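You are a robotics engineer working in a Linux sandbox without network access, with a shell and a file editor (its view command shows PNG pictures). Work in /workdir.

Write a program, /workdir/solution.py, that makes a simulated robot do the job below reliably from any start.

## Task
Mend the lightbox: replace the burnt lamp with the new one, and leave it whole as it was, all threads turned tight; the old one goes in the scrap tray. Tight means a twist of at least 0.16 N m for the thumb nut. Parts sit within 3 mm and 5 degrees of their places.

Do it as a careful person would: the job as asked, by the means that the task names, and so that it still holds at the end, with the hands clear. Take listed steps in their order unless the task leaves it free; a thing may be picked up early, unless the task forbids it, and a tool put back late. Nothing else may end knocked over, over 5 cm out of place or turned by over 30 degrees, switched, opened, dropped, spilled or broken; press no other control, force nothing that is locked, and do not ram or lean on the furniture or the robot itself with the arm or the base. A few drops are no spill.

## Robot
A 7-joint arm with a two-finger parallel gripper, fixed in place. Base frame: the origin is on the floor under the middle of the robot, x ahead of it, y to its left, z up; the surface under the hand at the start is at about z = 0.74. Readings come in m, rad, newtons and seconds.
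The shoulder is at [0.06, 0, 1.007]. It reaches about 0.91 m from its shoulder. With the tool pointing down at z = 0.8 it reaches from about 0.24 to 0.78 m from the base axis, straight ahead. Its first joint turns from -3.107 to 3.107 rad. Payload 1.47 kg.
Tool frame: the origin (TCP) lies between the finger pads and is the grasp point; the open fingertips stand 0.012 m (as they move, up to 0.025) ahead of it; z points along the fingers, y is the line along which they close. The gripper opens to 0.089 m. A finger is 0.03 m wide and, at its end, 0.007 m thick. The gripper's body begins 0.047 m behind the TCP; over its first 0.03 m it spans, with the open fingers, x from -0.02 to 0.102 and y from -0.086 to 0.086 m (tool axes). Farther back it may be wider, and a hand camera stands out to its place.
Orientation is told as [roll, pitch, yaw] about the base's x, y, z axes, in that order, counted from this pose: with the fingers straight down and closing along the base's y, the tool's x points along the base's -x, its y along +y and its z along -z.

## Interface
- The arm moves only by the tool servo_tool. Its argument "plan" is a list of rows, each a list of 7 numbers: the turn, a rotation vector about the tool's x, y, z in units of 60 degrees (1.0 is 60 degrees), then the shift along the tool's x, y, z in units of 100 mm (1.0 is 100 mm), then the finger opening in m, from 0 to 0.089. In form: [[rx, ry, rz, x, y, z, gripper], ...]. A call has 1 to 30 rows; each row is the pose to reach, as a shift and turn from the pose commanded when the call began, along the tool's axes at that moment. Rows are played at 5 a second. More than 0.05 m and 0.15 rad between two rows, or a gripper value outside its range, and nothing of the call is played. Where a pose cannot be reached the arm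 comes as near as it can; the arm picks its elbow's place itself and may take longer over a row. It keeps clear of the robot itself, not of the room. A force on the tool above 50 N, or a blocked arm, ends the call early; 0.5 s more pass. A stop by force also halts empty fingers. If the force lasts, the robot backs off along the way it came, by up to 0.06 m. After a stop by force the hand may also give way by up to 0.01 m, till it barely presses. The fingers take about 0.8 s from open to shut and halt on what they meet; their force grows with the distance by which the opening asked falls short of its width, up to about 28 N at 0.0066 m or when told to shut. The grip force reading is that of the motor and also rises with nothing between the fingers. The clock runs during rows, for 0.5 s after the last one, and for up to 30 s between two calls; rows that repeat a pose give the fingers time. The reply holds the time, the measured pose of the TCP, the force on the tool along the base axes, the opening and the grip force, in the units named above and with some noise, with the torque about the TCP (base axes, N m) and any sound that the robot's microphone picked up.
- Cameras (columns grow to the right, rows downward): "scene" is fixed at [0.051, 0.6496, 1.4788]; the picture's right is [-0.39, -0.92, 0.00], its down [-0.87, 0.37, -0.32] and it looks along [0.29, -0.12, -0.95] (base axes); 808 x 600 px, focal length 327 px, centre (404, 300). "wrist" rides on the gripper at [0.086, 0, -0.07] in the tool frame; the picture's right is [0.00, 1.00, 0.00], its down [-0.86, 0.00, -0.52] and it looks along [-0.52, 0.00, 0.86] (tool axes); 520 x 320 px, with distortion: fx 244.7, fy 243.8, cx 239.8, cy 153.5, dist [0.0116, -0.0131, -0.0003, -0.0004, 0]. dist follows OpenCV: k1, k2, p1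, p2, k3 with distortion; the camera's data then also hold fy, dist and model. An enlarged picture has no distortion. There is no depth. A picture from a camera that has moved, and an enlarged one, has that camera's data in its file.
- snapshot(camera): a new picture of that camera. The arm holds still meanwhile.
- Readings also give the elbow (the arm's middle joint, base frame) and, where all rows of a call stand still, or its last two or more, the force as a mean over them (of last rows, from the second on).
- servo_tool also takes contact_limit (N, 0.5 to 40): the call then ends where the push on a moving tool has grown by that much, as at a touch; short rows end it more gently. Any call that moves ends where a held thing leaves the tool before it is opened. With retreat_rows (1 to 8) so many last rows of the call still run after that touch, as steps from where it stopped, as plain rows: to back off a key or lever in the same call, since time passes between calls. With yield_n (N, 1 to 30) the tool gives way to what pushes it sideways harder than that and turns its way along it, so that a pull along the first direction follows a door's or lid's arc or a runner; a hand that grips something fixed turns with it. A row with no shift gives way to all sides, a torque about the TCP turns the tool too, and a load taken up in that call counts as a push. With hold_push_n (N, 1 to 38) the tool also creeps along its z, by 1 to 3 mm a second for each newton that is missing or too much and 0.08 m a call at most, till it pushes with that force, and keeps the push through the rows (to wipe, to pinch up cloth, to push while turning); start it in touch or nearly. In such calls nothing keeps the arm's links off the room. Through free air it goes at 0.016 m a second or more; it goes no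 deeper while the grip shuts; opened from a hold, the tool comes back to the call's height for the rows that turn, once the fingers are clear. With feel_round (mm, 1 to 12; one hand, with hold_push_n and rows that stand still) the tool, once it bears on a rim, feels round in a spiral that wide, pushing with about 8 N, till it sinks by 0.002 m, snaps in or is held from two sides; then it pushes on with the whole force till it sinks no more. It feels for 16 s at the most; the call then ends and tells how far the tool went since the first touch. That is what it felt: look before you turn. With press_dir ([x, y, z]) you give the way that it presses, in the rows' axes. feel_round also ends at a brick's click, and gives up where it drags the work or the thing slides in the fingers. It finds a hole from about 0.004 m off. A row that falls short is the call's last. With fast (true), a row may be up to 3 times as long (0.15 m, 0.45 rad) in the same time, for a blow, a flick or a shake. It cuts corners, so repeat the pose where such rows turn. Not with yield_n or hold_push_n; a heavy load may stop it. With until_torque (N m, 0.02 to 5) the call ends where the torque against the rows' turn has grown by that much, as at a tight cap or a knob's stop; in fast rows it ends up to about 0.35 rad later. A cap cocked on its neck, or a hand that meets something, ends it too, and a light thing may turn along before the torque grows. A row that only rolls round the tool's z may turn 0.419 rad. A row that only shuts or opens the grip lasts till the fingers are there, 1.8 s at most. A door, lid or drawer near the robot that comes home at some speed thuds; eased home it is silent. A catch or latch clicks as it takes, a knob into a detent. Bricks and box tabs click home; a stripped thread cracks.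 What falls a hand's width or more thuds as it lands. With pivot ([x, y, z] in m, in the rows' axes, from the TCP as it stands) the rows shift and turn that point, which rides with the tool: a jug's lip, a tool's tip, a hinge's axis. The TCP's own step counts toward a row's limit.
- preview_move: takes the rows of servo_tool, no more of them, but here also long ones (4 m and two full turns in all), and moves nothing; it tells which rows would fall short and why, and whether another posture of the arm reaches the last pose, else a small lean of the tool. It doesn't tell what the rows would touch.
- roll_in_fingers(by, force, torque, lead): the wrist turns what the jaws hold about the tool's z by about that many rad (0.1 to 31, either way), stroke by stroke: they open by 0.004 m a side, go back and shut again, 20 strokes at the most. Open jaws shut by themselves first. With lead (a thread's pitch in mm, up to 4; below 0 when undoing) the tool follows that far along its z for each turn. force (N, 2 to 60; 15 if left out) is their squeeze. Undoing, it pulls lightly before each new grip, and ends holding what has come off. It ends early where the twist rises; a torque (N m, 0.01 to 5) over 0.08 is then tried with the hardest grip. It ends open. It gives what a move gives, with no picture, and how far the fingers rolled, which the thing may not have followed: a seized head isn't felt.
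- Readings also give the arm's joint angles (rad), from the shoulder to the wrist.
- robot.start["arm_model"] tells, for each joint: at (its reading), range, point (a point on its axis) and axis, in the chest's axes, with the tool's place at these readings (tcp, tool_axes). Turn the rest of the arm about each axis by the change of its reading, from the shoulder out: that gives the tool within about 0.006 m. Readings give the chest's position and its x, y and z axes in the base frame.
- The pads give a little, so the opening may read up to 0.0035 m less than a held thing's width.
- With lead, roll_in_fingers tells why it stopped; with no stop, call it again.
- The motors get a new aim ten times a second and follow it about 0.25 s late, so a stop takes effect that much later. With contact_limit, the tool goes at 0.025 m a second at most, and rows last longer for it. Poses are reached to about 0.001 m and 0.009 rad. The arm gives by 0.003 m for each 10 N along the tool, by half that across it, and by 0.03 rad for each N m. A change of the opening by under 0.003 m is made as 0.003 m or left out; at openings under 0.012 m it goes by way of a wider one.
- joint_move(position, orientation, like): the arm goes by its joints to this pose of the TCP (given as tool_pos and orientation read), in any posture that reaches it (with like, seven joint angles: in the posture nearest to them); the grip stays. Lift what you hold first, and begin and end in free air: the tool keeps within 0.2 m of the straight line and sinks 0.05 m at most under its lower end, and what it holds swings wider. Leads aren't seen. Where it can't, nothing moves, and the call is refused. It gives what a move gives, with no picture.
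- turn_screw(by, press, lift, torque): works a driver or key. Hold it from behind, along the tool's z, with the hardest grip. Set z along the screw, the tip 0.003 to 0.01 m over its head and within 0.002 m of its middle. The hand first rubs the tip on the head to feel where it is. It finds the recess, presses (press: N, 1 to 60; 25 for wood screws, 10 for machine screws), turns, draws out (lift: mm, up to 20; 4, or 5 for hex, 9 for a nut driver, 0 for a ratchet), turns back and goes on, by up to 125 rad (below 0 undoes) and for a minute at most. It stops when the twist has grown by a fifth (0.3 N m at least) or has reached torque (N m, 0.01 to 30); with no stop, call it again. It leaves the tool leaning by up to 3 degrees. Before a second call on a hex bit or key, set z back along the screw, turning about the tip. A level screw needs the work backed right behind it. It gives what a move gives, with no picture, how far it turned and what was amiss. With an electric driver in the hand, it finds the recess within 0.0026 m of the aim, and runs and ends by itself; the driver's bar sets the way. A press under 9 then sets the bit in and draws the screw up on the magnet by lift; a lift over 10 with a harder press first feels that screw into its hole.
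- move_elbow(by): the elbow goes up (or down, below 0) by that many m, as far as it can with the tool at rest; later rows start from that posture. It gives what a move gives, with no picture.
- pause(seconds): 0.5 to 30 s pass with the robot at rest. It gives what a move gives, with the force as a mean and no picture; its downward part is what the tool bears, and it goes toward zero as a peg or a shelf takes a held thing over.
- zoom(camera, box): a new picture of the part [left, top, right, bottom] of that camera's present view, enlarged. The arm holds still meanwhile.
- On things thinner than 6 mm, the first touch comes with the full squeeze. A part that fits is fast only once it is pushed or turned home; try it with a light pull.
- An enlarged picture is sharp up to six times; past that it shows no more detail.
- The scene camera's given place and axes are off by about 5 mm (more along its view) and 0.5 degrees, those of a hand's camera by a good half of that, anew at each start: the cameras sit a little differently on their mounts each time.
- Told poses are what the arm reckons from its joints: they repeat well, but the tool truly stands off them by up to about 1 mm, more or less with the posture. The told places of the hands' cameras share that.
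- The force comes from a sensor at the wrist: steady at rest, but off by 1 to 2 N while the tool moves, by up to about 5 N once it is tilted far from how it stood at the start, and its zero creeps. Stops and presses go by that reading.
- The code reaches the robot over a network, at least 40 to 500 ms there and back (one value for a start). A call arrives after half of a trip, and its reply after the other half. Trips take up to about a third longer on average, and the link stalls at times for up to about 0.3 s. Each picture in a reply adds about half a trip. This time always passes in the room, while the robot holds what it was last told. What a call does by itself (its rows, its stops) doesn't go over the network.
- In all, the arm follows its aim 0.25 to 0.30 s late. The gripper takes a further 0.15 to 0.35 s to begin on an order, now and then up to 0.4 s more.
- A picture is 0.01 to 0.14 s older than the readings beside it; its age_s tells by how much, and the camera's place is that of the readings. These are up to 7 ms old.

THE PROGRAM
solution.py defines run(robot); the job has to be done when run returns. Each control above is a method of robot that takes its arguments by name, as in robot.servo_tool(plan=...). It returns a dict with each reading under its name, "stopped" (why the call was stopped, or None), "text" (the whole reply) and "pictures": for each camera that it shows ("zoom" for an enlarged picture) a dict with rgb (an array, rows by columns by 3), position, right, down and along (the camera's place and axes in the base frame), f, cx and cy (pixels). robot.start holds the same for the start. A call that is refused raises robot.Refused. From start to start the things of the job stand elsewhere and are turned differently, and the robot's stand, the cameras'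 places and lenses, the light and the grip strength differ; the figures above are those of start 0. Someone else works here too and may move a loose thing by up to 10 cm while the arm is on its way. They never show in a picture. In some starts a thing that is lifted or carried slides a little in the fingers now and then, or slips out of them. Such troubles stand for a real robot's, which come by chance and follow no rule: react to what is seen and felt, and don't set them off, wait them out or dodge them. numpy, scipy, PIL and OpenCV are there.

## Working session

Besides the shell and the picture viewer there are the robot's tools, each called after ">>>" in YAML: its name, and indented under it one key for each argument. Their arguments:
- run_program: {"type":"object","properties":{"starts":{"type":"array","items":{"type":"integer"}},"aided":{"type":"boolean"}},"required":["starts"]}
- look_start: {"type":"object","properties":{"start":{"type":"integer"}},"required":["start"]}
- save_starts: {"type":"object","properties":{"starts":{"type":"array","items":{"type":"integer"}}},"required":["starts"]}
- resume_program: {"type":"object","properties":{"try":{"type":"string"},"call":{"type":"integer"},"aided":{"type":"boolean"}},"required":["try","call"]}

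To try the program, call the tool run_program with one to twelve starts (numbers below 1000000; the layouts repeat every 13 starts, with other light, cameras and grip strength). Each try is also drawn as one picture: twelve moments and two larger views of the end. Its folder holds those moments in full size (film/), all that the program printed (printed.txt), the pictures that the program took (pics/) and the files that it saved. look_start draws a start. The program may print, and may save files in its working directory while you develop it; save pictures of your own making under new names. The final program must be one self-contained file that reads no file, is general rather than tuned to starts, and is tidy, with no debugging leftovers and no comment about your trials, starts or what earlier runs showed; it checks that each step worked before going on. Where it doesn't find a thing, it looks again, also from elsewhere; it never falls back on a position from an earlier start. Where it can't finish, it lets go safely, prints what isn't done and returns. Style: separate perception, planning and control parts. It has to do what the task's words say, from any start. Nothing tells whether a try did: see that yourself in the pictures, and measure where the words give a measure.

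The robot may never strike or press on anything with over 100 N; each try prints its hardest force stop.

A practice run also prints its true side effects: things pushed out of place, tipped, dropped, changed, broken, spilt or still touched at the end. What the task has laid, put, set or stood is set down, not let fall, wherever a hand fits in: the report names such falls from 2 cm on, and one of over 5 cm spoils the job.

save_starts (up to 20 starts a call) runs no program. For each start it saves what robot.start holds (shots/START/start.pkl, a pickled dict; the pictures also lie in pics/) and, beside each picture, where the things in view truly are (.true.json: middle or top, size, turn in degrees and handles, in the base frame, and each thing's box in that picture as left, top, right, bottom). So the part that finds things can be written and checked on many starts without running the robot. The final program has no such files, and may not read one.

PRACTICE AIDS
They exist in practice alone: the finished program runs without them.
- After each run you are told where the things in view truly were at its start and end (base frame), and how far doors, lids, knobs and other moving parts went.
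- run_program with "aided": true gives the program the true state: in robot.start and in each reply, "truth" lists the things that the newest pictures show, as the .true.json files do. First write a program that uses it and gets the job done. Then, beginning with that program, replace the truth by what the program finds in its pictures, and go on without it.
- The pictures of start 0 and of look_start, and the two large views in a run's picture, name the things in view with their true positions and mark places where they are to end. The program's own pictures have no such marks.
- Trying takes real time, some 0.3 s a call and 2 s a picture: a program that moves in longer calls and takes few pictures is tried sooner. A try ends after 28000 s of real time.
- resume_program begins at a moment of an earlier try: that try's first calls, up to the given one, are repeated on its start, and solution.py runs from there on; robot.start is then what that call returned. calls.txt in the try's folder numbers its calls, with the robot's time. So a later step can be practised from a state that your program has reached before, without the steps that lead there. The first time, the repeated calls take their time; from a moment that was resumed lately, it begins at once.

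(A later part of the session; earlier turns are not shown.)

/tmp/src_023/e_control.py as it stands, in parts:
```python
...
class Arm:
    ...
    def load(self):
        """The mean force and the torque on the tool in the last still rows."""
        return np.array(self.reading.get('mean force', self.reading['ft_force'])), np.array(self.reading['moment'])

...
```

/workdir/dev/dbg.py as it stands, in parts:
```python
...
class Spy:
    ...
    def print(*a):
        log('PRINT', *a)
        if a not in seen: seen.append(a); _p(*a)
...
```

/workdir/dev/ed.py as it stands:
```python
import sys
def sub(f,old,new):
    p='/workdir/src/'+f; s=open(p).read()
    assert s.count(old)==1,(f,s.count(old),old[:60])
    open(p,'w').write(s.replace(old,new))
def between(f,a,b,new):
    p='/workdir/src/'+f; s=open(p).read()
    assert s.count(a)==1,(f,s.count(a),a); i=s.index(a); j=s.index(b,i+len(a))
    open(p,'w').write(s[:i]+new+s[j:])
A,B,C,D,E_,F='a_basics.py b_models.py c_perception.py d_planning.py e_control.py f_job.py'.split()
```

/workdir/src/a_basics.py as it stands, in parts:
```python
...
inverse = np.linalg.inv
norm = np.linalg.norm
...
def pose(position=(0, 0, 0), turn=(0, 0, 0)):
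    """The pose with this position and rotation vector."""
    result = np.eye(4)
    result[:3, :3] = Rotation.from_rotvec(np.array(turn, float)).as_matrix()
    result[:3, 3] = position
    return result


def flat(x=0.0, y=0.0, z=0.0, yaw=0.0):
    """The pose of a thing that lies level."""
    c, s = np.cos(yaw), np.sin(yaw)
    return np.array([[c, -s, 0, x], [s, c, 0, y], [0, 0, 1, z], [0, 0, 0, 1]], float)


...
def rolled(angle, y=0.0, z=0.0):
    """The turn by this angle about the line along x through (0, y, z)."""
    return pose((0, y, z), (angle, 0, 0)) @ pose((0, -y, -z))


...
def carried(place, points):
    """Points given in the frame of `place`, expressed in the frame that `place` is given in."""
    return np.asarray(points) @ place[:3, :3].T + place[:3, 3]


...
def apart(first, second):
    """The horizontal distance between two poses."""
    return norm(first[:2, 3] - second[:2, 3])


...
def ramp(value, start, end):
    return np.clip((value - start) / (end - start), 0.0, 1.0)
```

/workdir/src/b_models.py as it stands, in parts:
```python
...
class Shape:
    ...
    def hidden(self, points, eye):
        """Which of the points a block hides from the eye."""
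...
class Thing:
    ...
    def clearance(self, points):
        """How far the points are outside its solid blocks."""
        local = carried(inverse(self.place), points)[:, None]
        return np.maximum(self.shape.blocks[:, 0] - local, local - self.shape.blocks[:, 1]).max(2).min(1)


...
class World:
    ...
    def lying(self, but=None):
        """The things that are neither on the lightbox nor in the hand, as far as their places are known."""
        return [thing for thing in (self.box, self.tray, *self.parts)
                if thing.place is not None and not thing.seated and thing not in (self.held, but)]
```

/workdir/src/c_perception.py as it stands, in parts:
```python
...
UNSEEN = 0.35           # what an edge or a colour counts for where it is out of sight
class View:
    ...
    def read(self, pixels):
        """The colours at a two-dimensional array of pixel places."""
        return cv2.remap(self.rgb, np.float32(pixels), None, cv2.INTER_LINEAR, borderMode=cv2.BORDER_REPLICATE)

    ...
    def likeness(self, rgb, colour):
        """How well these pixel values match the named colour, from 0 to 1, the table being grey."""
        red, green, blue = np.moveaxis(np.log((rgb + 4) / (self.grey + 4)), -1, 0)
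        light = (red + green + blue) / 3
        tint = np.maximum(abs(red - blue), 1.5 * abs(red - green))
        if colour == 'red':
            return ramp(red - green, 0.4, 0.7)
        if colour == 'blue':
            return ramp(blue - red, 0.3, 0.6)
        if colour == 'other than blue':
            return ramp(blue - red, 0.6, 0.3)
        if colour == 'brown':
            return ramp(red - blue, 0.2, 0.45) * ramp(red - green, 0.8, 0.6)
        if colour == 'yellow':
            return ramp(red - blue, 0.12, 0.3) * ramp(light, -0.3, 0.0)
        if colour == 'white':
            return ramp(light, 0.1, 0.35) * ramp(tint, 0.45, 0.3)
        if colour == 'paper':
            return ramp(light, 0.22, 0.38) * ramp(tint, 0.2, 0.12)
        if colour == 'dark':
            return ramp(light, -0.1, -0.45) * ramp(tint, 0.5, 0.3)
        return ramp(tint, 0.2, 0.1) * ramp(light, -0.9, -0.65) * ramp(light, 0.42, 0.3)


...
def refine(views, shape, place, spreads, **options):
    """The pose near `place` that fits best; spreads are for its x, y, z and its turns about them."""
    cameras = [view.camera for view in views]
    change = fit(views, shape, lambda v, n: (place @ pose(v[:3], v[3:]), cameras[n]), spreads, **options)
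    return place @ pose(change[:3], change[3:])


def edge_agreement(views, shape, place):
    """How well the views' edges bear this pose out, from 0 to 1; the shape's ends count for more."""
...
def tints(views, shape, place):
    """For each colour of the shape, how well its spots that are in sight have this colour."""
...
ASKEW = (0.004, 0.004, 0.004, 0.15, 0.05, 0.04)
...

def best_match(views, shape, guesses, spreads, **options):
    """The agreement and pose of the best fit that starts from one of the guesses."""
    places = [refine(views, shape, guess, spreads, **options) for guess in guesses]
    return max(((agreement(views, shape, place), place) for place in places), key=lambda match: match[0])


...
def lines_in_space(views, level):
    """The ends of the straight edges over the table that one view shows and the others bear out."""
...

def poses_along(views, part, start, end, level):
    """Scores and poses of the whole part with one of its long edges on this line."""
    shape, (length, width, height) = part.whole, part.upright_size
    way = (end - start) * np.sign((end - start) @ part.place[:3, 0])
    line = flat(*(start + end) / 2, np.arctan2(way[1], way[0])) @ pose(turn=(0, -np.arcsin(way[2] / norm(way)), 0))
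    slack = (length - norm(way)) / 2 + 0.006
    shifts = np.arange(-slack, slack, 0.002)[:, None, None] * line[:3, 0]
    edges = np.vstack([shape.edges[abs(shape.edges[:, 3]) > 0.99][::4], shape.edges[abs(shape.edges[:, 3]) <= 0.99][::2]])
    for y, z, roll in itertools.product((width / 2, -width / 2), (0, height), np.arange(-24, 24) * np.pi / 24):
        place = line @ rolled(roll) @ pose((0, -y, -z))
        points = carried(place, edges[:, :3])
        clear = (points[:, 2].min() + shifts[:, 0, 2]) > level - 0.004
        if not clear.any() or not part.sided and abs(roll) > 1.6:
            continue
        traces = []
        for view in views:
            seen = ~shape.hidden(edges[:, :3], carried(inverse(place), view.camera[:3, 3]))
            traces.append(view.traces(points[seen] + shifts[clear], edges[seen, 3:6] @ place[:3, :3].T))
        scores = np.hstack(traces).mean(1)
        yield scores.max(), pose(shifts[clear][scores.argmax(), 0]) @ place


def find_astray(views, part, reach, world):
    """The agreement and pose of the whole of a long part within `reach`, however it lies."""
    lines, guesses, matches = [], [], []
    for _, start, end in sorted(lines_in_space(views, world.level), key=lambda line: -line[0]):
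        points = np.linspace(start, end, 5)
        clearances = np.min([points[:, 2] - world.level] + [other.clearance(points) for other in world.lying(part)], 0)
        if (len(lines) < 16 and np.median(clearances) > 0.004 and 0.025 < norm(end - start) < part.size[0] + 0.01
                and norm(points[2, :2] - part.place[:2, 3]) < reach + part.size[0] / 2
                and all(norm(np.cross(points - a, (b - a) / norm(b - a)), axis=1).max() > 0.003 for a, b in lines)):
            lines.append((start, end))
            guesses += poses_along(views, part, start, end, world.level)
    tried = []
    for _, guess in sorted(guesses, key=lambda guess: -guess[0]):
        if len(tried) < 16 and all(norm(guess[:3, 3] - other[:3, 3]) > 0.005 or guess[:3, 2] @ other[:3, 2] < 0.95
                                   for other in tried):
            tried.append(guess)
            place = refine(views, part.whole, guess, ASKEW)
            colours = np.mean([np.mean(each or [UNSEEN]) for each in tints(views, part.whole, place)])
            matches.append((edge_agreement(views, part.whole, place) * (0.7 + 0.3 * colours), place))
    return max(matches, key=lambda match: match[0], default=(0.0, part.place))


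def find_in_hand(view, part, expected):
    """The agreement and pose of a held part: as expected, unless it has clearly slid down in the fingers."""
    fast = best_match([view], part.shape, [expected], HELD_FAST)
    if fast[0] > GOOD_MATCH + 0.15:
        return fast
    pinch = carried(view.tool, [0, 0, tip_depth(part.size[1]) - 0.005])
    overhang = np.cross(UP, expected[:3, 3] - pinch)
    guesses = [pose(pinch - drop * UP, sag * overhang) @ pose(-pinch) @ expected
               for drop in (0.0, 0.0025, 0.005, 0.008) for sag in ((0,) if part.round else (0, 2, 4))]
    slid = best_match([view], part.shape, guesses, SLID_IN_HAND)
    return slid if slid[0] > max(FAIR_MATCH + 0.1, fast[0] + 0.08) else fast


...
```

View /tmp/m.png

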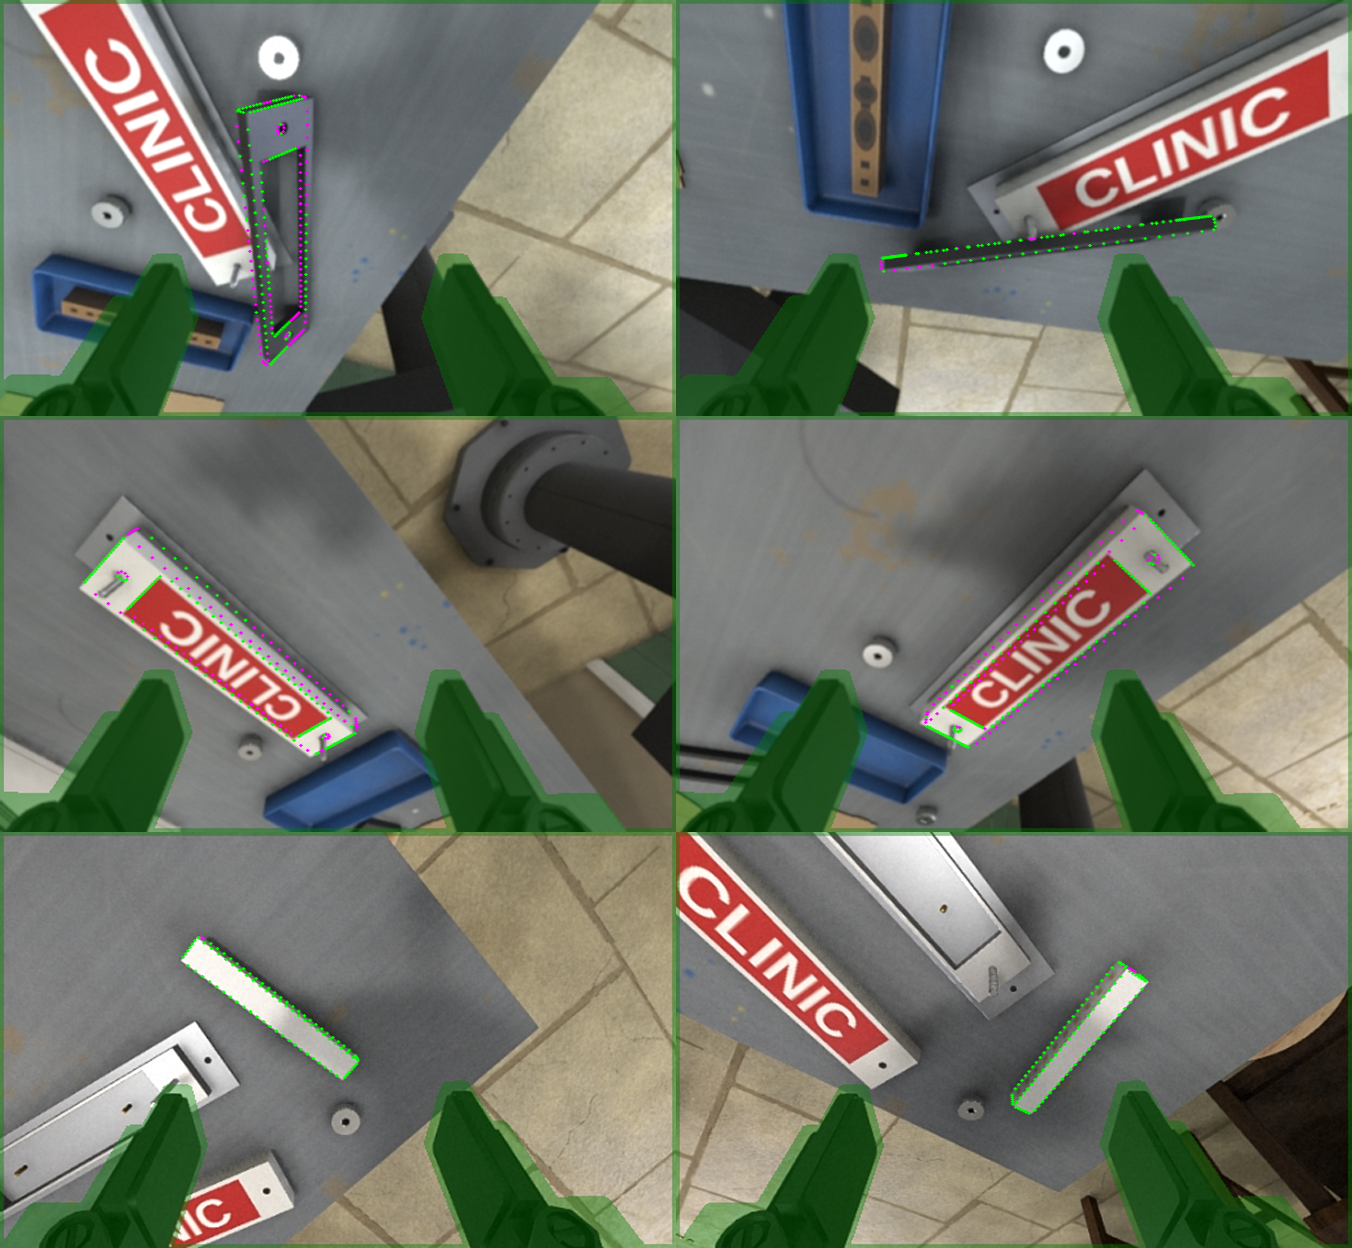

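```bash
cd /workdir; cat > /tmp/e1.py <<'E'
exec(open('/workdir/dev/ed.py').read())
sub(C,"return ramp(red - blue, 0.12, 0.3) * ramp(light, -0.3, 0.0)","return ramp(red - blue, 0.12, 0.3)")
between(C,'def poses_along(','def find_in_hand(','''def poses_along(views, part, start, end, level):
    """Scores and poses of the whole part with one of its long edges on this line."""
    shape, way = part.whole, (end - start) * np.sign((end - start) @ part.place[:3, 0])
    line = flat(*(start + end) / 2, np.arctan2(way[1], way[0])) @ pose(turn=(0, -np.arcsin(way[2] / norm(way)), 0))
    slack = (part.size[0] - norm(way)) / 2 + 0.006
    shifts = np.arange(-slack, slack, 0.002)[:, None, None] * line[:3, 0]
    lengthwise = abs(shape.edges[:, 3]) > 0.99
    edges = np.vstack([shape.edges[lengthwise][::4], shape.edges[~lengthwise][::3]])
    for (y, z), roll in itertools.product(np.unique(shape.edges[lengthwise, 1:3].round(4), axis=0),
                                          np.arange(-24, 24) * np.pi / 24):
        place = line @ rolled(roll) @ pose((0, -y, -z))
        points = carried(place, edges[:, :3])
        clear = points[:, 2].min() + shifts[:, 0, 2] > level - 0.004
        if not clear.any() or not part.sided and abs(roll) > 1.6:
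            continue
        traces = []
        for view in views:
            seen = ~shape.hidden(edges[:, :3], carried(inverse(place), view.camera[:3, 3]))
            traces.append(view.traces(points[seen] + shifts[clear], edges[seen, 3:6] @ place[:3, :3].T))
        scores = np.hstack(traces).mean(1)
        yield scores.max(), pose(shifts[clear][scores.argmax(), 0]) @ place


def loose_lines(views, part, reach, world):
    """The clearest lines in space near the part's last place that lie on nothing known."""
    lines = []
    for _, start, end in sorted(lines_in_space(views, world.level), key=lambda line: -line[0]):
        points = np.linspace(start, end, 5)
        clearances = np.min([points[:, 2] - world.level] + [other.clearance(points) for other in world.lying(part)], 0)
        if (np.median(clearances) > 0.004 and 0.025 < norm(end - start) < part.size[0] + 0.01
                and norm(points[2, :2] - part.place[:2, 3]) < reach + part.size[0] / 2
                and all(norm(np.cross(points - a, (b - a) / norm(b - a)), axis=1).max() > 0.003 for a, b in lines)):
            lines.append((start, end))
    return lines[:12]


def find_astray(views, part, reach, world):
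    """The agreement and pose of the whole of a long part within `reach`, however it lies."""
    def fitted(guess):
        place = refine(views, part.whole, guess, ASKEW, reaches=(4, 3, 2, 2, 1.5))
        colours = np.mean([np.mean(each or [UNSEEN]) for each in tints(views, part.whole, place)])
        return edge_agreement(views, part.whole, place) * (0.6 + 0.4 * colours), place

    guesses = []
    for _, guess in sorted((guess for line in loose_lines(views, part, reach, world)
                            for guess in poses_along(views, part, *line, world.level)), key=lambda guess: -guess[0]):
        if len(guesses) < 12 and all(apart(guess, other) > 0.005 or guess[:3, 2] @ other[:3, 2] < 0.95
                                     for other in guesses):
            guesses.append(guess)
    if not guesses:
        return 0.0, part.place
    _, width, height = part.upright_size
    nudges = [rolled(roll, y, height / 2) for roll in (0.12, -0.12) for y in (width / 2, -width / 2)]
    nudges += [pose(0.003 * sign * axis) for axis in np.eye(3) for sign in (1, -1)]
    faces = [rolled(quarter * np.pi / 2, 0, height / 2) for quarter in (1, 2, 3) if part.sided]
    best = max(map(fitted, guesses), key=score_of)
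    for changes in (nudges, faces, nudges):
        best = max([best] + [fitted(best[1] @ change) for change in changes], key=score_of)
    return best


''')
s=open('/workdir/src/'+C).read()
s=s.replace('key=lambda match: match[0])','key=score_of)').replace("key=lambda line: -line[0])","key=score_of, reverse=True)").replace("key=lambda guess: -guess[0])","key=score_of, reverse=True)")
s=s.replace('def best_match(','''def score_of(match):
    return match[0]


def best_match(''')
open('/workdir/src/'+C,'w').write(s)
E
python /tmp/e1.py; grep -n "find_astray" runs/023_start1[68]/log.txt | cut -c1-100; python dev/as0.py 023_15:238 023_15:238:242 023_22:210 023_22:210:214 023_22:223:227 023_22:185 023_22:174 023_13:201 023_13:212:216 2>&1 | cut -c1-150
```

```text
runs/023_start16/log.txt:449:   = find_astray face frame  0.93 (0.4376 0.5120 0.7408 y13.39 t0.02) 2
runs/023_start18/log.txt:455:   = find_astray sign face  0.96 (0.7061 0.0126 0.7408 y9.53 t0.07) 3.6
023_15:238 face frame 2 0.69 [0.5208 0.0742 0.7624] yaw 156 roll -47 pitch 0 true [  0.521   0.073   0.763 -24.     45.   ] 7s
023_15:238:242 face frame 4 0.70 [0.5214 0.0734 0.7646] yaw 156 roll -45 pitch -0 true [  0.521   0.073   0.763 -24.     45.   ] 21s
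023_22:210 burnt lamp 2 0.46 [0.6417 0.0257 0.8121] yaw 133 roll 41 pitch -3 true [  0.657   0.043   0.759 -47.     45.   ] 4s
023_22:210:214 burnt lamp 4 0.74 [0.6567 0.0425 0.7606] yaw 133 roll -43 pitch 0 true [  0.657   0.043   0.759 -47.     45.   ] 15s
023_22:223:227 burnt lamp 4 0.60 [0.6609 0.0439 0.7602] yaw 134 roll -65 pitch 1 true [  0.659   0.042   0.759 -47.     42.   ] 15s
023_22:185 sign face 2 0.88 [0.6719 0.0433 0.767 ] yaw 133 roll 0 pitch 0 true [  0.672   0.044   0.765 -47.      0.   ] 10s
023_22:174 sign face 2 0.90 [0.6716 0.044  0.767 ] yaw 133 roll -0 pitch 0 true [  0.671   0.044   0.765 -47.      0.   ] 11s
023_13:201 new lamp 2 0.76 [0.6375 0.4674 0.7511] yaw 97 roll -91 pitch 0 true [  0.638   0.467   0.749 -83.     90.   ] 4s
023_13:212:216 new lamp 4 0.64 [0.6514 0.3696 0.7511] yaw 97 roll -89 pitch -0 true [  0.652   0.369   0.749 -83.     90.   ] 14s
```

```bash
cd /workdir; python - <<'E'
import pickle
s=pickle.load(open('/workdir/shots/0/start.pkl','rb')); m=s['arm_model']
for k in m: print(k, m[k])
E
cat dev/mk.sh; sed -n 1,200p dev/mock.py | cut -c1-200 | head -90
```

```text
at [1.076, 0.03787, -0.00262, 1.91079, 0.00017, 1.19293, -2.06839]
range [[-3.05433, 3.05433], [-2.02458, 2.05949], [-3.05433, 3.05433], [-0.05236, 3.15905], [-3.05433, 3.05433], [-1.65806, 3.10669], [-3.05433, 3.05433]]
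point [[0.06, 0.0, 0.0], [0.06, 0.0, 0.0], [0.0653, 0.0098, 0.2928], [0.0903, 0.0559, 0.2908], [0.2559, 0.3607, 0.2365], [0.2559, 0.3607, 0.2365], [0.2922, 0.4275, 0.1395]]
axis [[0.0, 0.0, 1.0], [-0.88, 0.4749, 0.0], [0.018, 0.0333, 0.9993], [-0.8788, 0.4773, -0.0001], [0.4436, 0.8168, -0.3689], [-0.8787, 0.4773, 0.0], [0.0, 0.0, -1.0]]
slides [False, False, False, False, False, False, False]
tcp [0.2921, 0.4275, -0.0103]
tool_axes [[-1.0, 0.0, 0.0], [0.0, 1.0, 0.0], [0.0, 0.0, -1.0]]
#!/bin/bash
cat /workdir/src/[a-z]_*.py > /workdir/solution.py
[ "$1" != final ] && cat /workdir/dev/dbg.py >> /workdir/solution.py
python -c "compile(open('/workdir/solution.py').read(),'s','exec')"; wc -l /workdir/solution.py
"""Runs solution.py (with harness) against a kinematic mock with perfect perception."""
import sys,os,pickle,glob,json,numpy as np
os.makedirs('/tmp/mock',exist_ok=True); os.chdir('/tmp/mock')
src=open('/workdir/solution.py').read(); main,_,har=src.partition('# ---- development harness')
LAY={0:((.442,.549,-14),(.673,.468,-91),(.225,.518,90),(.39,.801,11)),1:((.631,.099,-20),(.845,.035,-155),(.455,.278,45),(.781,.422,-60)),
2:((.712,.123,-5),(.64,-.059,149),(.49,.243,45),(.878,.316,-41)),3:((.643,.233,-81),(.722,.03,-154),(.384,.349,45),None),
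4:((.709,.06,0),(.886,-.097,68),(.525,.207,45),(.868,.271,-41)),5:((.698,.063,19),(.838,-.027,-120),(.561,.243,45),None),
6:((.553,.182,-34),(.75,.223,-81),(.455,.419,45),None),7:((.728,-.108,-63),(.909,-.006,22),(.557,.096,33),None),
8:((.318,.603,17),(.378,.408,-14),(.068,.531,79),(.246,.822,-7)),9:((.749,.144,-46),(.895,-.066,28),(.561,.243,45),(.986,.262,-49)),
10:((.644,-.085,-29),(.718,.078,79),(.607,.207,37),None),11:((.637,.187,-65),(.527,.045,33),(.384,.349,45),(.753,.41,-54)),12:((.632,.003,-25),(.715,.206,-45),(.525,.278,45),(.842,.375,-49))}
def go(S):
    G={}; exec(compile(main,'solution.py','exec'),G); g=type('g',(),{k:staticmethod(v) if callable(v) and not isinstance(v,type) else v for k,v in G.items() if not k.startswith('__')})
    flat,inv=G['flat'],np.linalg.inv; Rot=G['Rotation']
    st=pickle.load(open(f'/workdir/shots/{S}/start.pkl','rb')); st.pop('truth',None)
    P=lambda t:flat(t[0],t[1],0.74,np.radians(t[2]))
    truth=dict(zip(['lightbox','new lamp','scrap tray'],map(P,LAY[S][:3])))
    G['find_far']=lambda views,thing,around,reach:(0.9,truth[thing.name])
    G['find_near']=lambda view,thing,reach,heights=0,spreads=0:(0.9,thing.place)
    G['find_in_hand']=lambda view,part,e:(0.9,e)
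    G['find_astray']=lambda views,thing,reach:(0.9,thing.place@flat(z=0.02))
    G['calibrate']=lambda v,s,sh,l:(np.eye(4),s[0])
    G['best_match']=lambda v,sh,gs,sp,**o:(0.9,gs[0])
    T=G['Table']; init=T.__init__
    def tinit(self,views,level,things,*a):
        init(self,[],level,things,*a)
        recs=[f for f in sorted(glob.glob('/workdir/runs/*/rec.pkl')) if int(f.split('start')[1].split('/')[0])%13==S]
        for f in recs[::-1]:
            t=pickle.load(open(f,'rb'))['table']
            if t: self.__dict__.update({k:np.float32(v) for k,v in t.items()}); return
        self.bare=np.full(self.bare.shape,1.0); self.tall=np.full(self.bare.shape,1.0)
    T.__init__=tinit
    J=G['Job']; ji=J.__init__
    def jinit(self,r): ji(self,r); R.job=self
    J.__init__=jinit
    class Robot:
        class Refused(Exception): pass
        start=st
        def __init__(s): s.T=G['tool_pose'](st); s.gap=0.0887; s.t=0; s.mount=inv(s.T)@G['View'](st['pictures']['wrist'],np.eye(4)).told; s.roll=-st['joint angles'][6]; s.minspare=1; s.maxroll=0
        def reply(s,stopped=None):
            e=Rot.from_matrix(s.T[:3,:3]@np.diag([-1,1,-1])).as_euler('xyz')
            return dict(stopped=stopped,text="row's line" if stopped=='touch' else '',t=round(s.t,1),tool_pos=s.T[:3,3].round(4).tolist(),orientation=e.round(4).tolist(),ft_force=[0,0,0],moment=[0,0,0
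        def support(s,T):
            w=s.job.world
            if not w.held: return T[2,3]-G['tip_depth'](s.gap)-0.74
            p=T@w.grasp; seat=w.box.place@w.held.seat
            if G['apart'](p,seat)<0.003: return p[2,3]-seat[2,3]-(0.006 if w.held.round else 0)
            return p[2,3]-0.74-(0.004 if G['apart'](p,w.tray.place)<0.03 else 0)
        def servo_tool(s,plan,contact_limit=None,until_torque=None,**o):
            assert 1<=len(plan)<=30; T0=s.T; prev=T0; s.t+=0.7
            for r in plan:
                T=T0@G['pose'](np.array(r[3:6])*0.1,np.array(r[:3])*np.pi/3); d=inv(prev)@T; tv=G['turn_of'](d)
                roll_only=np.linalg.norm(tv[:2])<0.01 and np.linalg.norm(d[:3,3])<0.002
                assert np.linalg.norm(d[:3,3])<=0.05 and np.linalg.norm(tv)<=(0.419 if roll_only else 0.15) and 0<=r[6]<=0.089,(d,r)
                prev=s.T=T; s.t+=0.2; pl=s.job.plan
                s.roll+=G['wrap'](pl.roll_and_lean(T)[0]-s.roll); s.maxroll=max(s.maxroll,abs(s.roll)*(s.t>10)); s.minspare=min(s.minspare,pl.spare_reach(T)); pl.spare_reach(T)<0.003 and G.get("log",p
                if contact_limit and s.support(T)<0: return s.reply("touch")
                if s.job.world.held and s.job.arm.loaded and os.environ.get('SLIP') and np.random.rand()<float(os.environ['SLIP']): s.gap=0; return s.reply('left the tool')
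                if r[6]>0: s.gap=r[6]
                elif not s.job.arm.loaded:
                    f=sys._getframe()
                    while f and f.f_code.co_name!='shut_on': f=f.f_back
                    s.gap=f.f_locals['thing'].size[1] if f else 0.026
            return s.reply()
        def roll_in_fingers(s,by,**o):
            s.T=s.T@flat(yaw=min(by,0.5)); s.gap=0.039; s.roll-=min(by,0.5); return s.reply('the twist at the wrist rose to the torque asked for' if by>0 else None)
        def move_elbow(s,by): return s.reply()
        def snapshot(s,camera):
            p=dict(st['pictures'][camera]); c=s.T@s.mount
            if camera=='wrist': p.update(position=c[:3,3],right=c[:3,0],down=c[:3,1],along=c[:3,2])
            return dict(pictures={camera:p})
    R=Robot()
    if har: exec(compile('\n'*main.count('\n')+'#'+har,'solution.py','exec'),G)
    print('== layout',S); G['run'](R); print('   min spare %.3f max roll %.2f'%(R.minspare,R.maxroll),'slid' if R.job.box_was_slid else '')
    if har: os.replace('log.txt',f'log{S}.txt')
for S in map(int,sys.argv[1:]): go(S)
```

```bash
cd /workdir; wc -l src/*.py dev/*.py; cat src/a_basics.py src/b_models.py
```

```text
    92 src/a_basics.py
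   240 src/b_models.py
   514 src/c_perception.py
   295 src/d_planning.py
   169 src/e_control.py
   561 src/f_job.py
    29 dev/as0.py
    34 dev/core.py
    69 dev/dbg.py
    17 dev/dist.py
    44 dev/e1.py
     6 dev/e2.py
    31 dev/e3.py
    10 dev/ed.py
    23 dev/err.py
    13 dev/err2.py
     6 dev/exp_head.py
    21 dev/lg.py
   106 dev/lib0.py
    20 dev/maps.py
    75 dev/mock.py
    11 dev/mont.py
    26 dev/nutfit.py
    15 dev/nutv.py
    17 dev/o1.py
    24 dev/resid.py
    11 dev/st.py
    15 dev/t1.py
    38 dev/t2.py
    24 dev/t3.py
    40 dev/t4.py
    22 dev/t5.py
    27 dev/t6.py
     9 dev/t7.py
    11 dev/top.py
    10 dev/v1.py
    11 dev/v2.py
     9 dev/v3.py
     6 dev/v4.py
     5 dev/v5.py
     5 dev/v6.py
  2711 total
"""Mend the lightbox: open it, swap the burnt lamp for the new one, close it and tighten it.

The file has five parts: the models of the things, perception (pictures to poses), planning
(grasps, paths and free places), control (the arm and its touch) and the job that joins them.
Poses are 4x4 matrices in the base frame; lengths are in metres and angles in radians.
"""
import copy
import functools
import itertools

import cv2
import numpy as np
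from scipy.spatial.transform import Rotation

inverse = np.linalg.inv
norm = np.linalg.norm
UP = np.array([0.0, 0.0, 1.0])


def pose(position=(0, 0, 0), turn=(0, 0, 0)):
    """The pose with this position and rotation vector."""
    result = np.eye(4)
    result[:3, :3] = Rotation.from_rotvec(np.array(turn, float)).as_matrix()
    result[:3, 3] = position
    return result


def flat(x=0.0, y=0.0, z=0.0, yaw=0.0):
    """The pose of a thing that lies level."""
    c, s = np.cos(yaw), np.sin(yaw)
    return np.array([[c, -s, 0, x], [s, c, 0, y], [0, 0, 1, z], [0, 0, 0, 1]], float)


def tool_pose(reading):
    """The tool's pose in one of the robot's readings."""
    result = pose(reading['tool_pos'])
    result[:3, :3] = Rotation.from_euler('xyz', reading['orientation']).as_matrix() @ np.diag([-1, 1, -1])
    return result


def rolled(angle, y=0.0, z=0.0):
    """The turn by this angle about the line along x through (0, y, z)."""
    return pose((0, y, z), (angle, 0, 0)) @ pose((0, -y, -z))


def raised(place, height):
    return flat(z=height) @ place


def at_height(place, z):
    return raised(place, z - place[2, 3])


def levelled(place, z):
    return flat(place[0, 3], place[1, 3], z, yaw_of(place))


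def mean_pose(places):
    places = np.array(places)
    return pose(places[:, :3, 3].mean(0), Rotation.from_matrix(places[:, :3, :3]).mean().as_rotvec())


def carried(place, points):
    """Points given in the frame of `place`, expressed in the frame that `place` is given in."""
    return np.asarray(points) @ place[:3, :3].T + place[:3, 3]


def turn_of(place):
    return Rotation.from_matrix(place[:3, :3]).as_rotvec()


def yaw_of(place):
    return np.arctan2(place[1, 0], place[0, 0])


def tilt_of(place):
    return np.arccos(min(1.0, abs(place[2, 2])))


def apart(first, second):
    """The horizontal distance between two poses."""
    return norm(first[:2, 3] - second[:2, 3])


def wrap(angle):
    return (angle + np.pi) % (2 * np.pi) - np.pi


def ramp(value, start, end):
    return np.clip((value - start) / (end - start), 0.0, 1.0)


# ---------------------------------------------------------------------------------------------
# Models: the shapes of the parts and of the hand
# ---------------------------------------------------------------------------------------------

class Shape:
    """What can be seen of a thing, in a frame whose origin is the middle of its underside.

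    edges:  rows of point (3), direction (3), the radius of the rod whose side the edge is (signed,
            else 0) and 1 where the edge shows from straight above.
    blocks: the low and high corners of the solid boxes that hide edges.
    paint:  pairs of a colour's name and the points that have this colour.
    """

    def __init__(self, edges=(), blocks=(), paint=()):
        self.edges = np.reshape(edges, (-1, 8)).astype(float)
        self.blocks = np.reshape(blocks, (-1, 2, 3)).astype(float)
        self.paint = list(paint)

    def __add__(self, other):
        return Shape(np.vstack([self.edges, other.edges]), np.vstack([self.blocks, other.blocks]),
                     self.paint + other.paint)

    def at(self, x=0.0, z=0.0):
        shift = np.array([x, 0.0, z])
        return Shape(self.edges + np.r_[shift, np.zeros(5)], self.blocks + shift,
                     [(colour, points + shift) for colour, points in self.paint])

    def hidden(self, points, eye):
        """Which of the points a block hides from the eye."""
        if not len(self.blocks):
            return np.zeros(len(points), bool)
        ray = (eye - points)[:, None] + 1e-9
        low = (self.blocks[:, 0] + 2e-4 - points[:, None]) / ray
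        high = (self.blocks[:, 1] - 2e-4 - points[:, None]) / ray
        enters, leaves = np.minimum(low, high).max(2), np.maximum(low, high).min(2)
        return ((enters < leaves) & (leaves > 0) & (enters < 1)).any(1)


def edge(start, end, upper=True, radius=0.0):
    start, end = np.array(start, float), np.array(end, float)
    length = norm(end - start)
    count = int(np.clip(length / 0.003, 3, 24))
    return Shape([[*(start + (end - start) * part), *((end - start) / length), radius, upper]
                  for part in (np.arange(count) + 1) / (count + 1)])


def outline(x, y, z, upper=True):
    corners = [(x, y, z), (-x, y, z), (-x, -y, z), (x, -y, z)]
    return sum((edge(corners[i - 1], corners[i], upper) for i in range(4)), Shape())


def ring(radius, z, count):
    turns = np.linspace(0, 2 * np.pi, count, endpoint=False)
    return Shape([[radius * c, radius * s, z, -s, c, 0, 0, 1]
                  for c, s in zip(np.cos(turns), np.sin(turns))])


def rod(radius, low, high):
    return sum((edge((0, 0, low), (0, 0, high), False, side) for side in (radius, -radius)), Shape())


def block(x, y, low, high):
    return Shape(blocks=[[(-x, -y, low), (x, y, high)]])


def bar(x, y, low, high):
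    return block(x, y, low, high) + outline(x, y, high) + outline(x, y, low, False)


def walls(x, y, inner_x, inner_y, low, high):
    """A bar with a rectangular opening through it."""
    blocks = [[(-x, -y, low), (-inner_x, y, high)], [(inner_x, -y, low), (x, y, high)],
              [(-x, -y, low), (x, -inner_y, high)], [(-x, inner_y, low), (x, y, high)]]
    return (Shape(blocks=blocks) + outline(x, y, high) + outline(x, y, low, False)
            + outline(inner_x, inner_y, high))


def pair(shape, x):
    return shape.at(x) + shape.at(-x)


def lattice(x, y, z, along, across):
    return np.array(list(itertools.product(np.linspace(-x, x, along), np.linspace(-y, y, across), [z])))


def painted(colour, *points):
    return Shape(paint=[(colour, np.vstack(points))])


def all_round(size, colour):
    """The upright edges of a bar of this size and the colour of all its faces."""
    x, y, z = np.divide(size, [2, 2, 1])
    posts = [edge((a, b, 0), (a, b, z), False) for a in (x, -x) for b in (y, -y)]
    return sum(posts, painted(colour, lattice(0.9 * x, y, z / 2, 6, 2),
                              *(lattice(0.9 * x, y - 0.003, height, 6, 2) for height in (0, z))))


STUD_X, STUD_TOP, PIN_TOP = 0.106, 0.056, 0.015
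LAMP_SEAT, FACE_SEAT, FRAME_SEAT, NUT_SEAT = 0.004, 0.016, 0.034, 0.044
THREAD_LENGTH, THREAD_PITCH = 0.006, 0.001
TRAY_FLOOR = 0.004

STUD = rod(0.003, FACE_SEAT, STUD_TOP - 0.002) + block(0.002, 0.002, FACE_SEAT, STUD_TOP)
HOUSING = (bar(0.142, 0.032, 0, LAMP_SEAT) + walls(0.120, 0.024, 0.090, 0.021, LAMP_SEAT, FACE_SEAT)
           + outline(0.090, 0.021, LAMP_SEAT, False) + pair(ring(0.0024, LAMP_SEAT, 6), 0.132) + pair(STUD, STUD_X))
NEW_LAMP = bar(0.075, 0.009, 0, 0.020) + painted('white', lattice(0.068, 0.006, 0.020, 10, 2))
DIODES = painted('yellow', lattice(0.0643, 0, 0.020, 10, 1))
BURNT_LAMP = bar(0.075, 0.009, 0, 0.020) + painted('brown', lattice(0.070, 0.007, 0.020, 10, 2))
FACE = (bar(0.120, 0.026, 0, 0.018) + outline(0.0897, 0.0217, 0.018) + pair(ring(0.0032, 0.018, 8), STUD_X)
        + painted('red', lattice(0.082, 0.0175, 0.018, 12, 2), lattice(0.078, 0, 0.018, 2, 1))
        + painted('white', lattice(0.106, 0.016, 0.018, 2, 2)))
FRAME = (walls(0.122, 0.0278, 0.0882, 0.020, 0, 0.010) + pair(ring(0.0032, 0.010, 8), STUD_X)
         + painted('dark', lattice(0.106, 0.018, 0.010, 2, 2), lattice(0.080, 0.024, 0.010, 6, 2)))
NUT = (ring(0.0121, 0.014, 24) + ring(0.0037, 0.014, 12) + rod(0.013, 0.004, 0.013)
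       + block(0.012, 0.005, 0.002, 0.013) + block(0.005, 0.012, 0.002, 0.013) + block(0.009, 0.009, 0.002, 0.013))
TRAY = (Shape(blocks=walls(0.100, 0.045, 0.096, 0.041, 0, 0.025).blocks) + outline(0.099, 0.0443, 0.025)
        + pair(edge((0, -0.038, TRAY_FLOOR), (0, 0.038, TRAY_FLOOR)), 0.097)
        + painted('blue', lattice(0.090, 0.035, 0.025, 8, 4))
        + painted('other than blue', lattice(0.135, 0.025, 0.025, 2, 3), lattice(0.070, 0.075, 0.025, 4, 2)))

WIDE_OPEN = 0.089
FINGERS_DOWN = np.diag([1.0, -1.0, -1.0, 1.0])


def tip_depth(gap):
    """How far the fingertips stand ahead of the tool's origin at this opening."""
    return np.interp(gap, [0.026, 0.040, 0.056, 0.070, WIDE_OPEN], [0.0245, 0.0235, 0.0215, 0.0185, 0.012])


def finger_blocks(gap):
    y, z = gap / 2, tip_depth(gap)
    one = np.array([[(-0.015, y, z - 0.055), (0.015, y + 0.007, z)],
                    [(-0.015, y, z - 0.055), (0.015, y + 0.011, z - 0.018)],
                    [(-0.016, y + 0.004, z - 0.070), (0.016, y + 0.022, z - 0.042)]])
    return np.vstack([one, np.sort(one * [1, -1, 1], axis=1)])


def finger_points(gap):
    return np.array([point for low, high in finger_blocks(gap) for point in
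                     itertools.product(np.linspace(low[0], high[0], 5), (low[1], high[1]), [high[2]])])


HAND_BODY = np.vstack([lattice(0.061, 0.086, -0.047, 6, 9) + [0.041, 0, 0]]
                      + [lattice(0.050, 0.050, z, 3, 3) for z in (-0.09, -0.13, -0.17, -0.21)])


class Thing:
    """A thing of the job and where it is; its size is its length, width and height as it lies."""

    def __init__(self, name, shape, size, grip=0.0):
        self.name, self.shape, self.size, self.grip = name, shape, np.array(size), grip
        self.round = size[0] == size[1]
        self.place = None
        self.seated = False

    def footprint(self, margin=0.0, z=0.0):
        x, y = self.size[:2] / 2 + margin
        return lattice(x, y, z, 2 + int(x / 0.015), 2 + int(y / 0.015))

    def distance(self, points):
        """How far the points are from its footprint, seen from above."""
        local = carried(inverse(self.place), points)[..., :2]
        return norm(np.maximum(abs(local) - self.size[:2] / 2, 0), axis=-1)

    def clearance(self, points):
        """How far the points are outside its solid blocks."""
        local = carried(inverse(self.place), points)[:, None]
        return np.maximum(self.shape.blocks[:, 0] - local, local - self.shape.blocks[:, 1]).max(2).min(1)


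class Part(Thing):
    """A part of the lightbox.

    grip:    how high above its underside the fingertips are when they hold it.
    shift:   how far off its middle it is held, so that the hand's camera sees one end.
    seat:    its place in the housing's frame.
    entry:   how far it slides down its studs or pins.
    whole:   its shape from all sides.
    sided:   whether its top looks different from its underside and has to be up.
    quarter: by how many quarter turns about its length it lies off the right way up.
    """

    def __init__(self, name, shape, size, colour, grip, shift, seat, top, marks=Shape(), sided=False):
        super().__init__(name, shape, size, grip)
        self.colour, self.shift, self.seat, self.entry = colour, shift, seat, top - seat[2, 3]
        self.upright_shape, self.upright_size = self.shape, self.size
        self.whole, self.sided = shape + marks + all_round(size, colour), sided
        self.quarter = 0

    def lie(self, place, quarter):
        """Takes the face that is this many quarter turns on for its underside; `place` is that of its whole."""
        self.quarter, self.shape = quarter % 4, self.upright_shape
        self.size = self.upright_size[[0, 2, 1]] if quarter % 2 else self.upright_size
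        x, y, z = self.size / [2, 2, 1]
        if self.quarter:
            self.shape = bar(x, y, 0, z) + painted(self.colour, lattice(0.9 * x, y - 0.003, z, 8, 2))
        self.place = place @ flat(z=self.upright_size[2] / 2) @ rolled(-quarter * np.pi / 2) @ flat(z=-z / 2)


class World:
    """What is known about the things, the table and the hand's load."""

    def __init__(self):
        lamp = dict(size=(0.150, 0.018, 0.020), grip=0.009, shift=0.008, seat=flat(z=LAMP_SEAT), top=PIN_TOP)
        self.burnt = Part('burnt lamp', BURNT_LAMP, colour='brown', **lamp)
        self.lamp = Part('new lamp', NEW_LAMP, colour='white', marks=DIODES, sided=True, **lamp)
        self.face = Part('sign face', FACE, (0.240, 0.052, 0.018), 'white', 0.004, 0.014, flat(z=FACE_SEAT),
                         STUD_TOP, sided=True)
        self.frame = Part('face frame', FRAME, (0.244, 0.056, 0.010), 'dark', 0.002, 0.014, flat(z=FRAME_SEAT),
                          STUD_TOP)
        self.nuts = [Part('thumb nut', NUT, (0.026, 0.026, 0.014), 'white', 0.003, 0.0, flat(x, z=NUT_SEAT),
                          STUD_TOP) for x in (STUD_X, -STUD_X)]
        self.parts = [self.burnt, self.lamp, self.face, self.frame, *self.nuts]
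        self.tray = Thing('scrap tray', TRAY, (0.200, 0.090, 0.025))
        self.box = Thing('lightbox', HOUSING, (0.284, 0.064, 0.058))
        self.table = None
        self.level = 0.74
        self.held = None
        self.grasp = None
        for part in self.parts:
            self.set_seated(part, part is not self.lamp)

    def set_seated(self, part, seated):
        part.seated = seated
        self.box.shape = sum((each.shape.at(each.seat[0, 3], each.seat[2, 3])
                              for each in self.parts if each.seated), HOUSING)

    def set_place(self, thing, place):
        thing.place = place
        if thing is self.box:
            for part in self.parts:
                if part.seated:
                    part.place = place @ part.seat

    def lying(self, but=None):
        """The things that are neither on the lightbox nor in the hand, as far as their places are known."""
        return [thing for thing in (self.box, self.tray, *self.parts)
                if thing.place is not None and not thing.seated and thing not in (self.held, but)]
```

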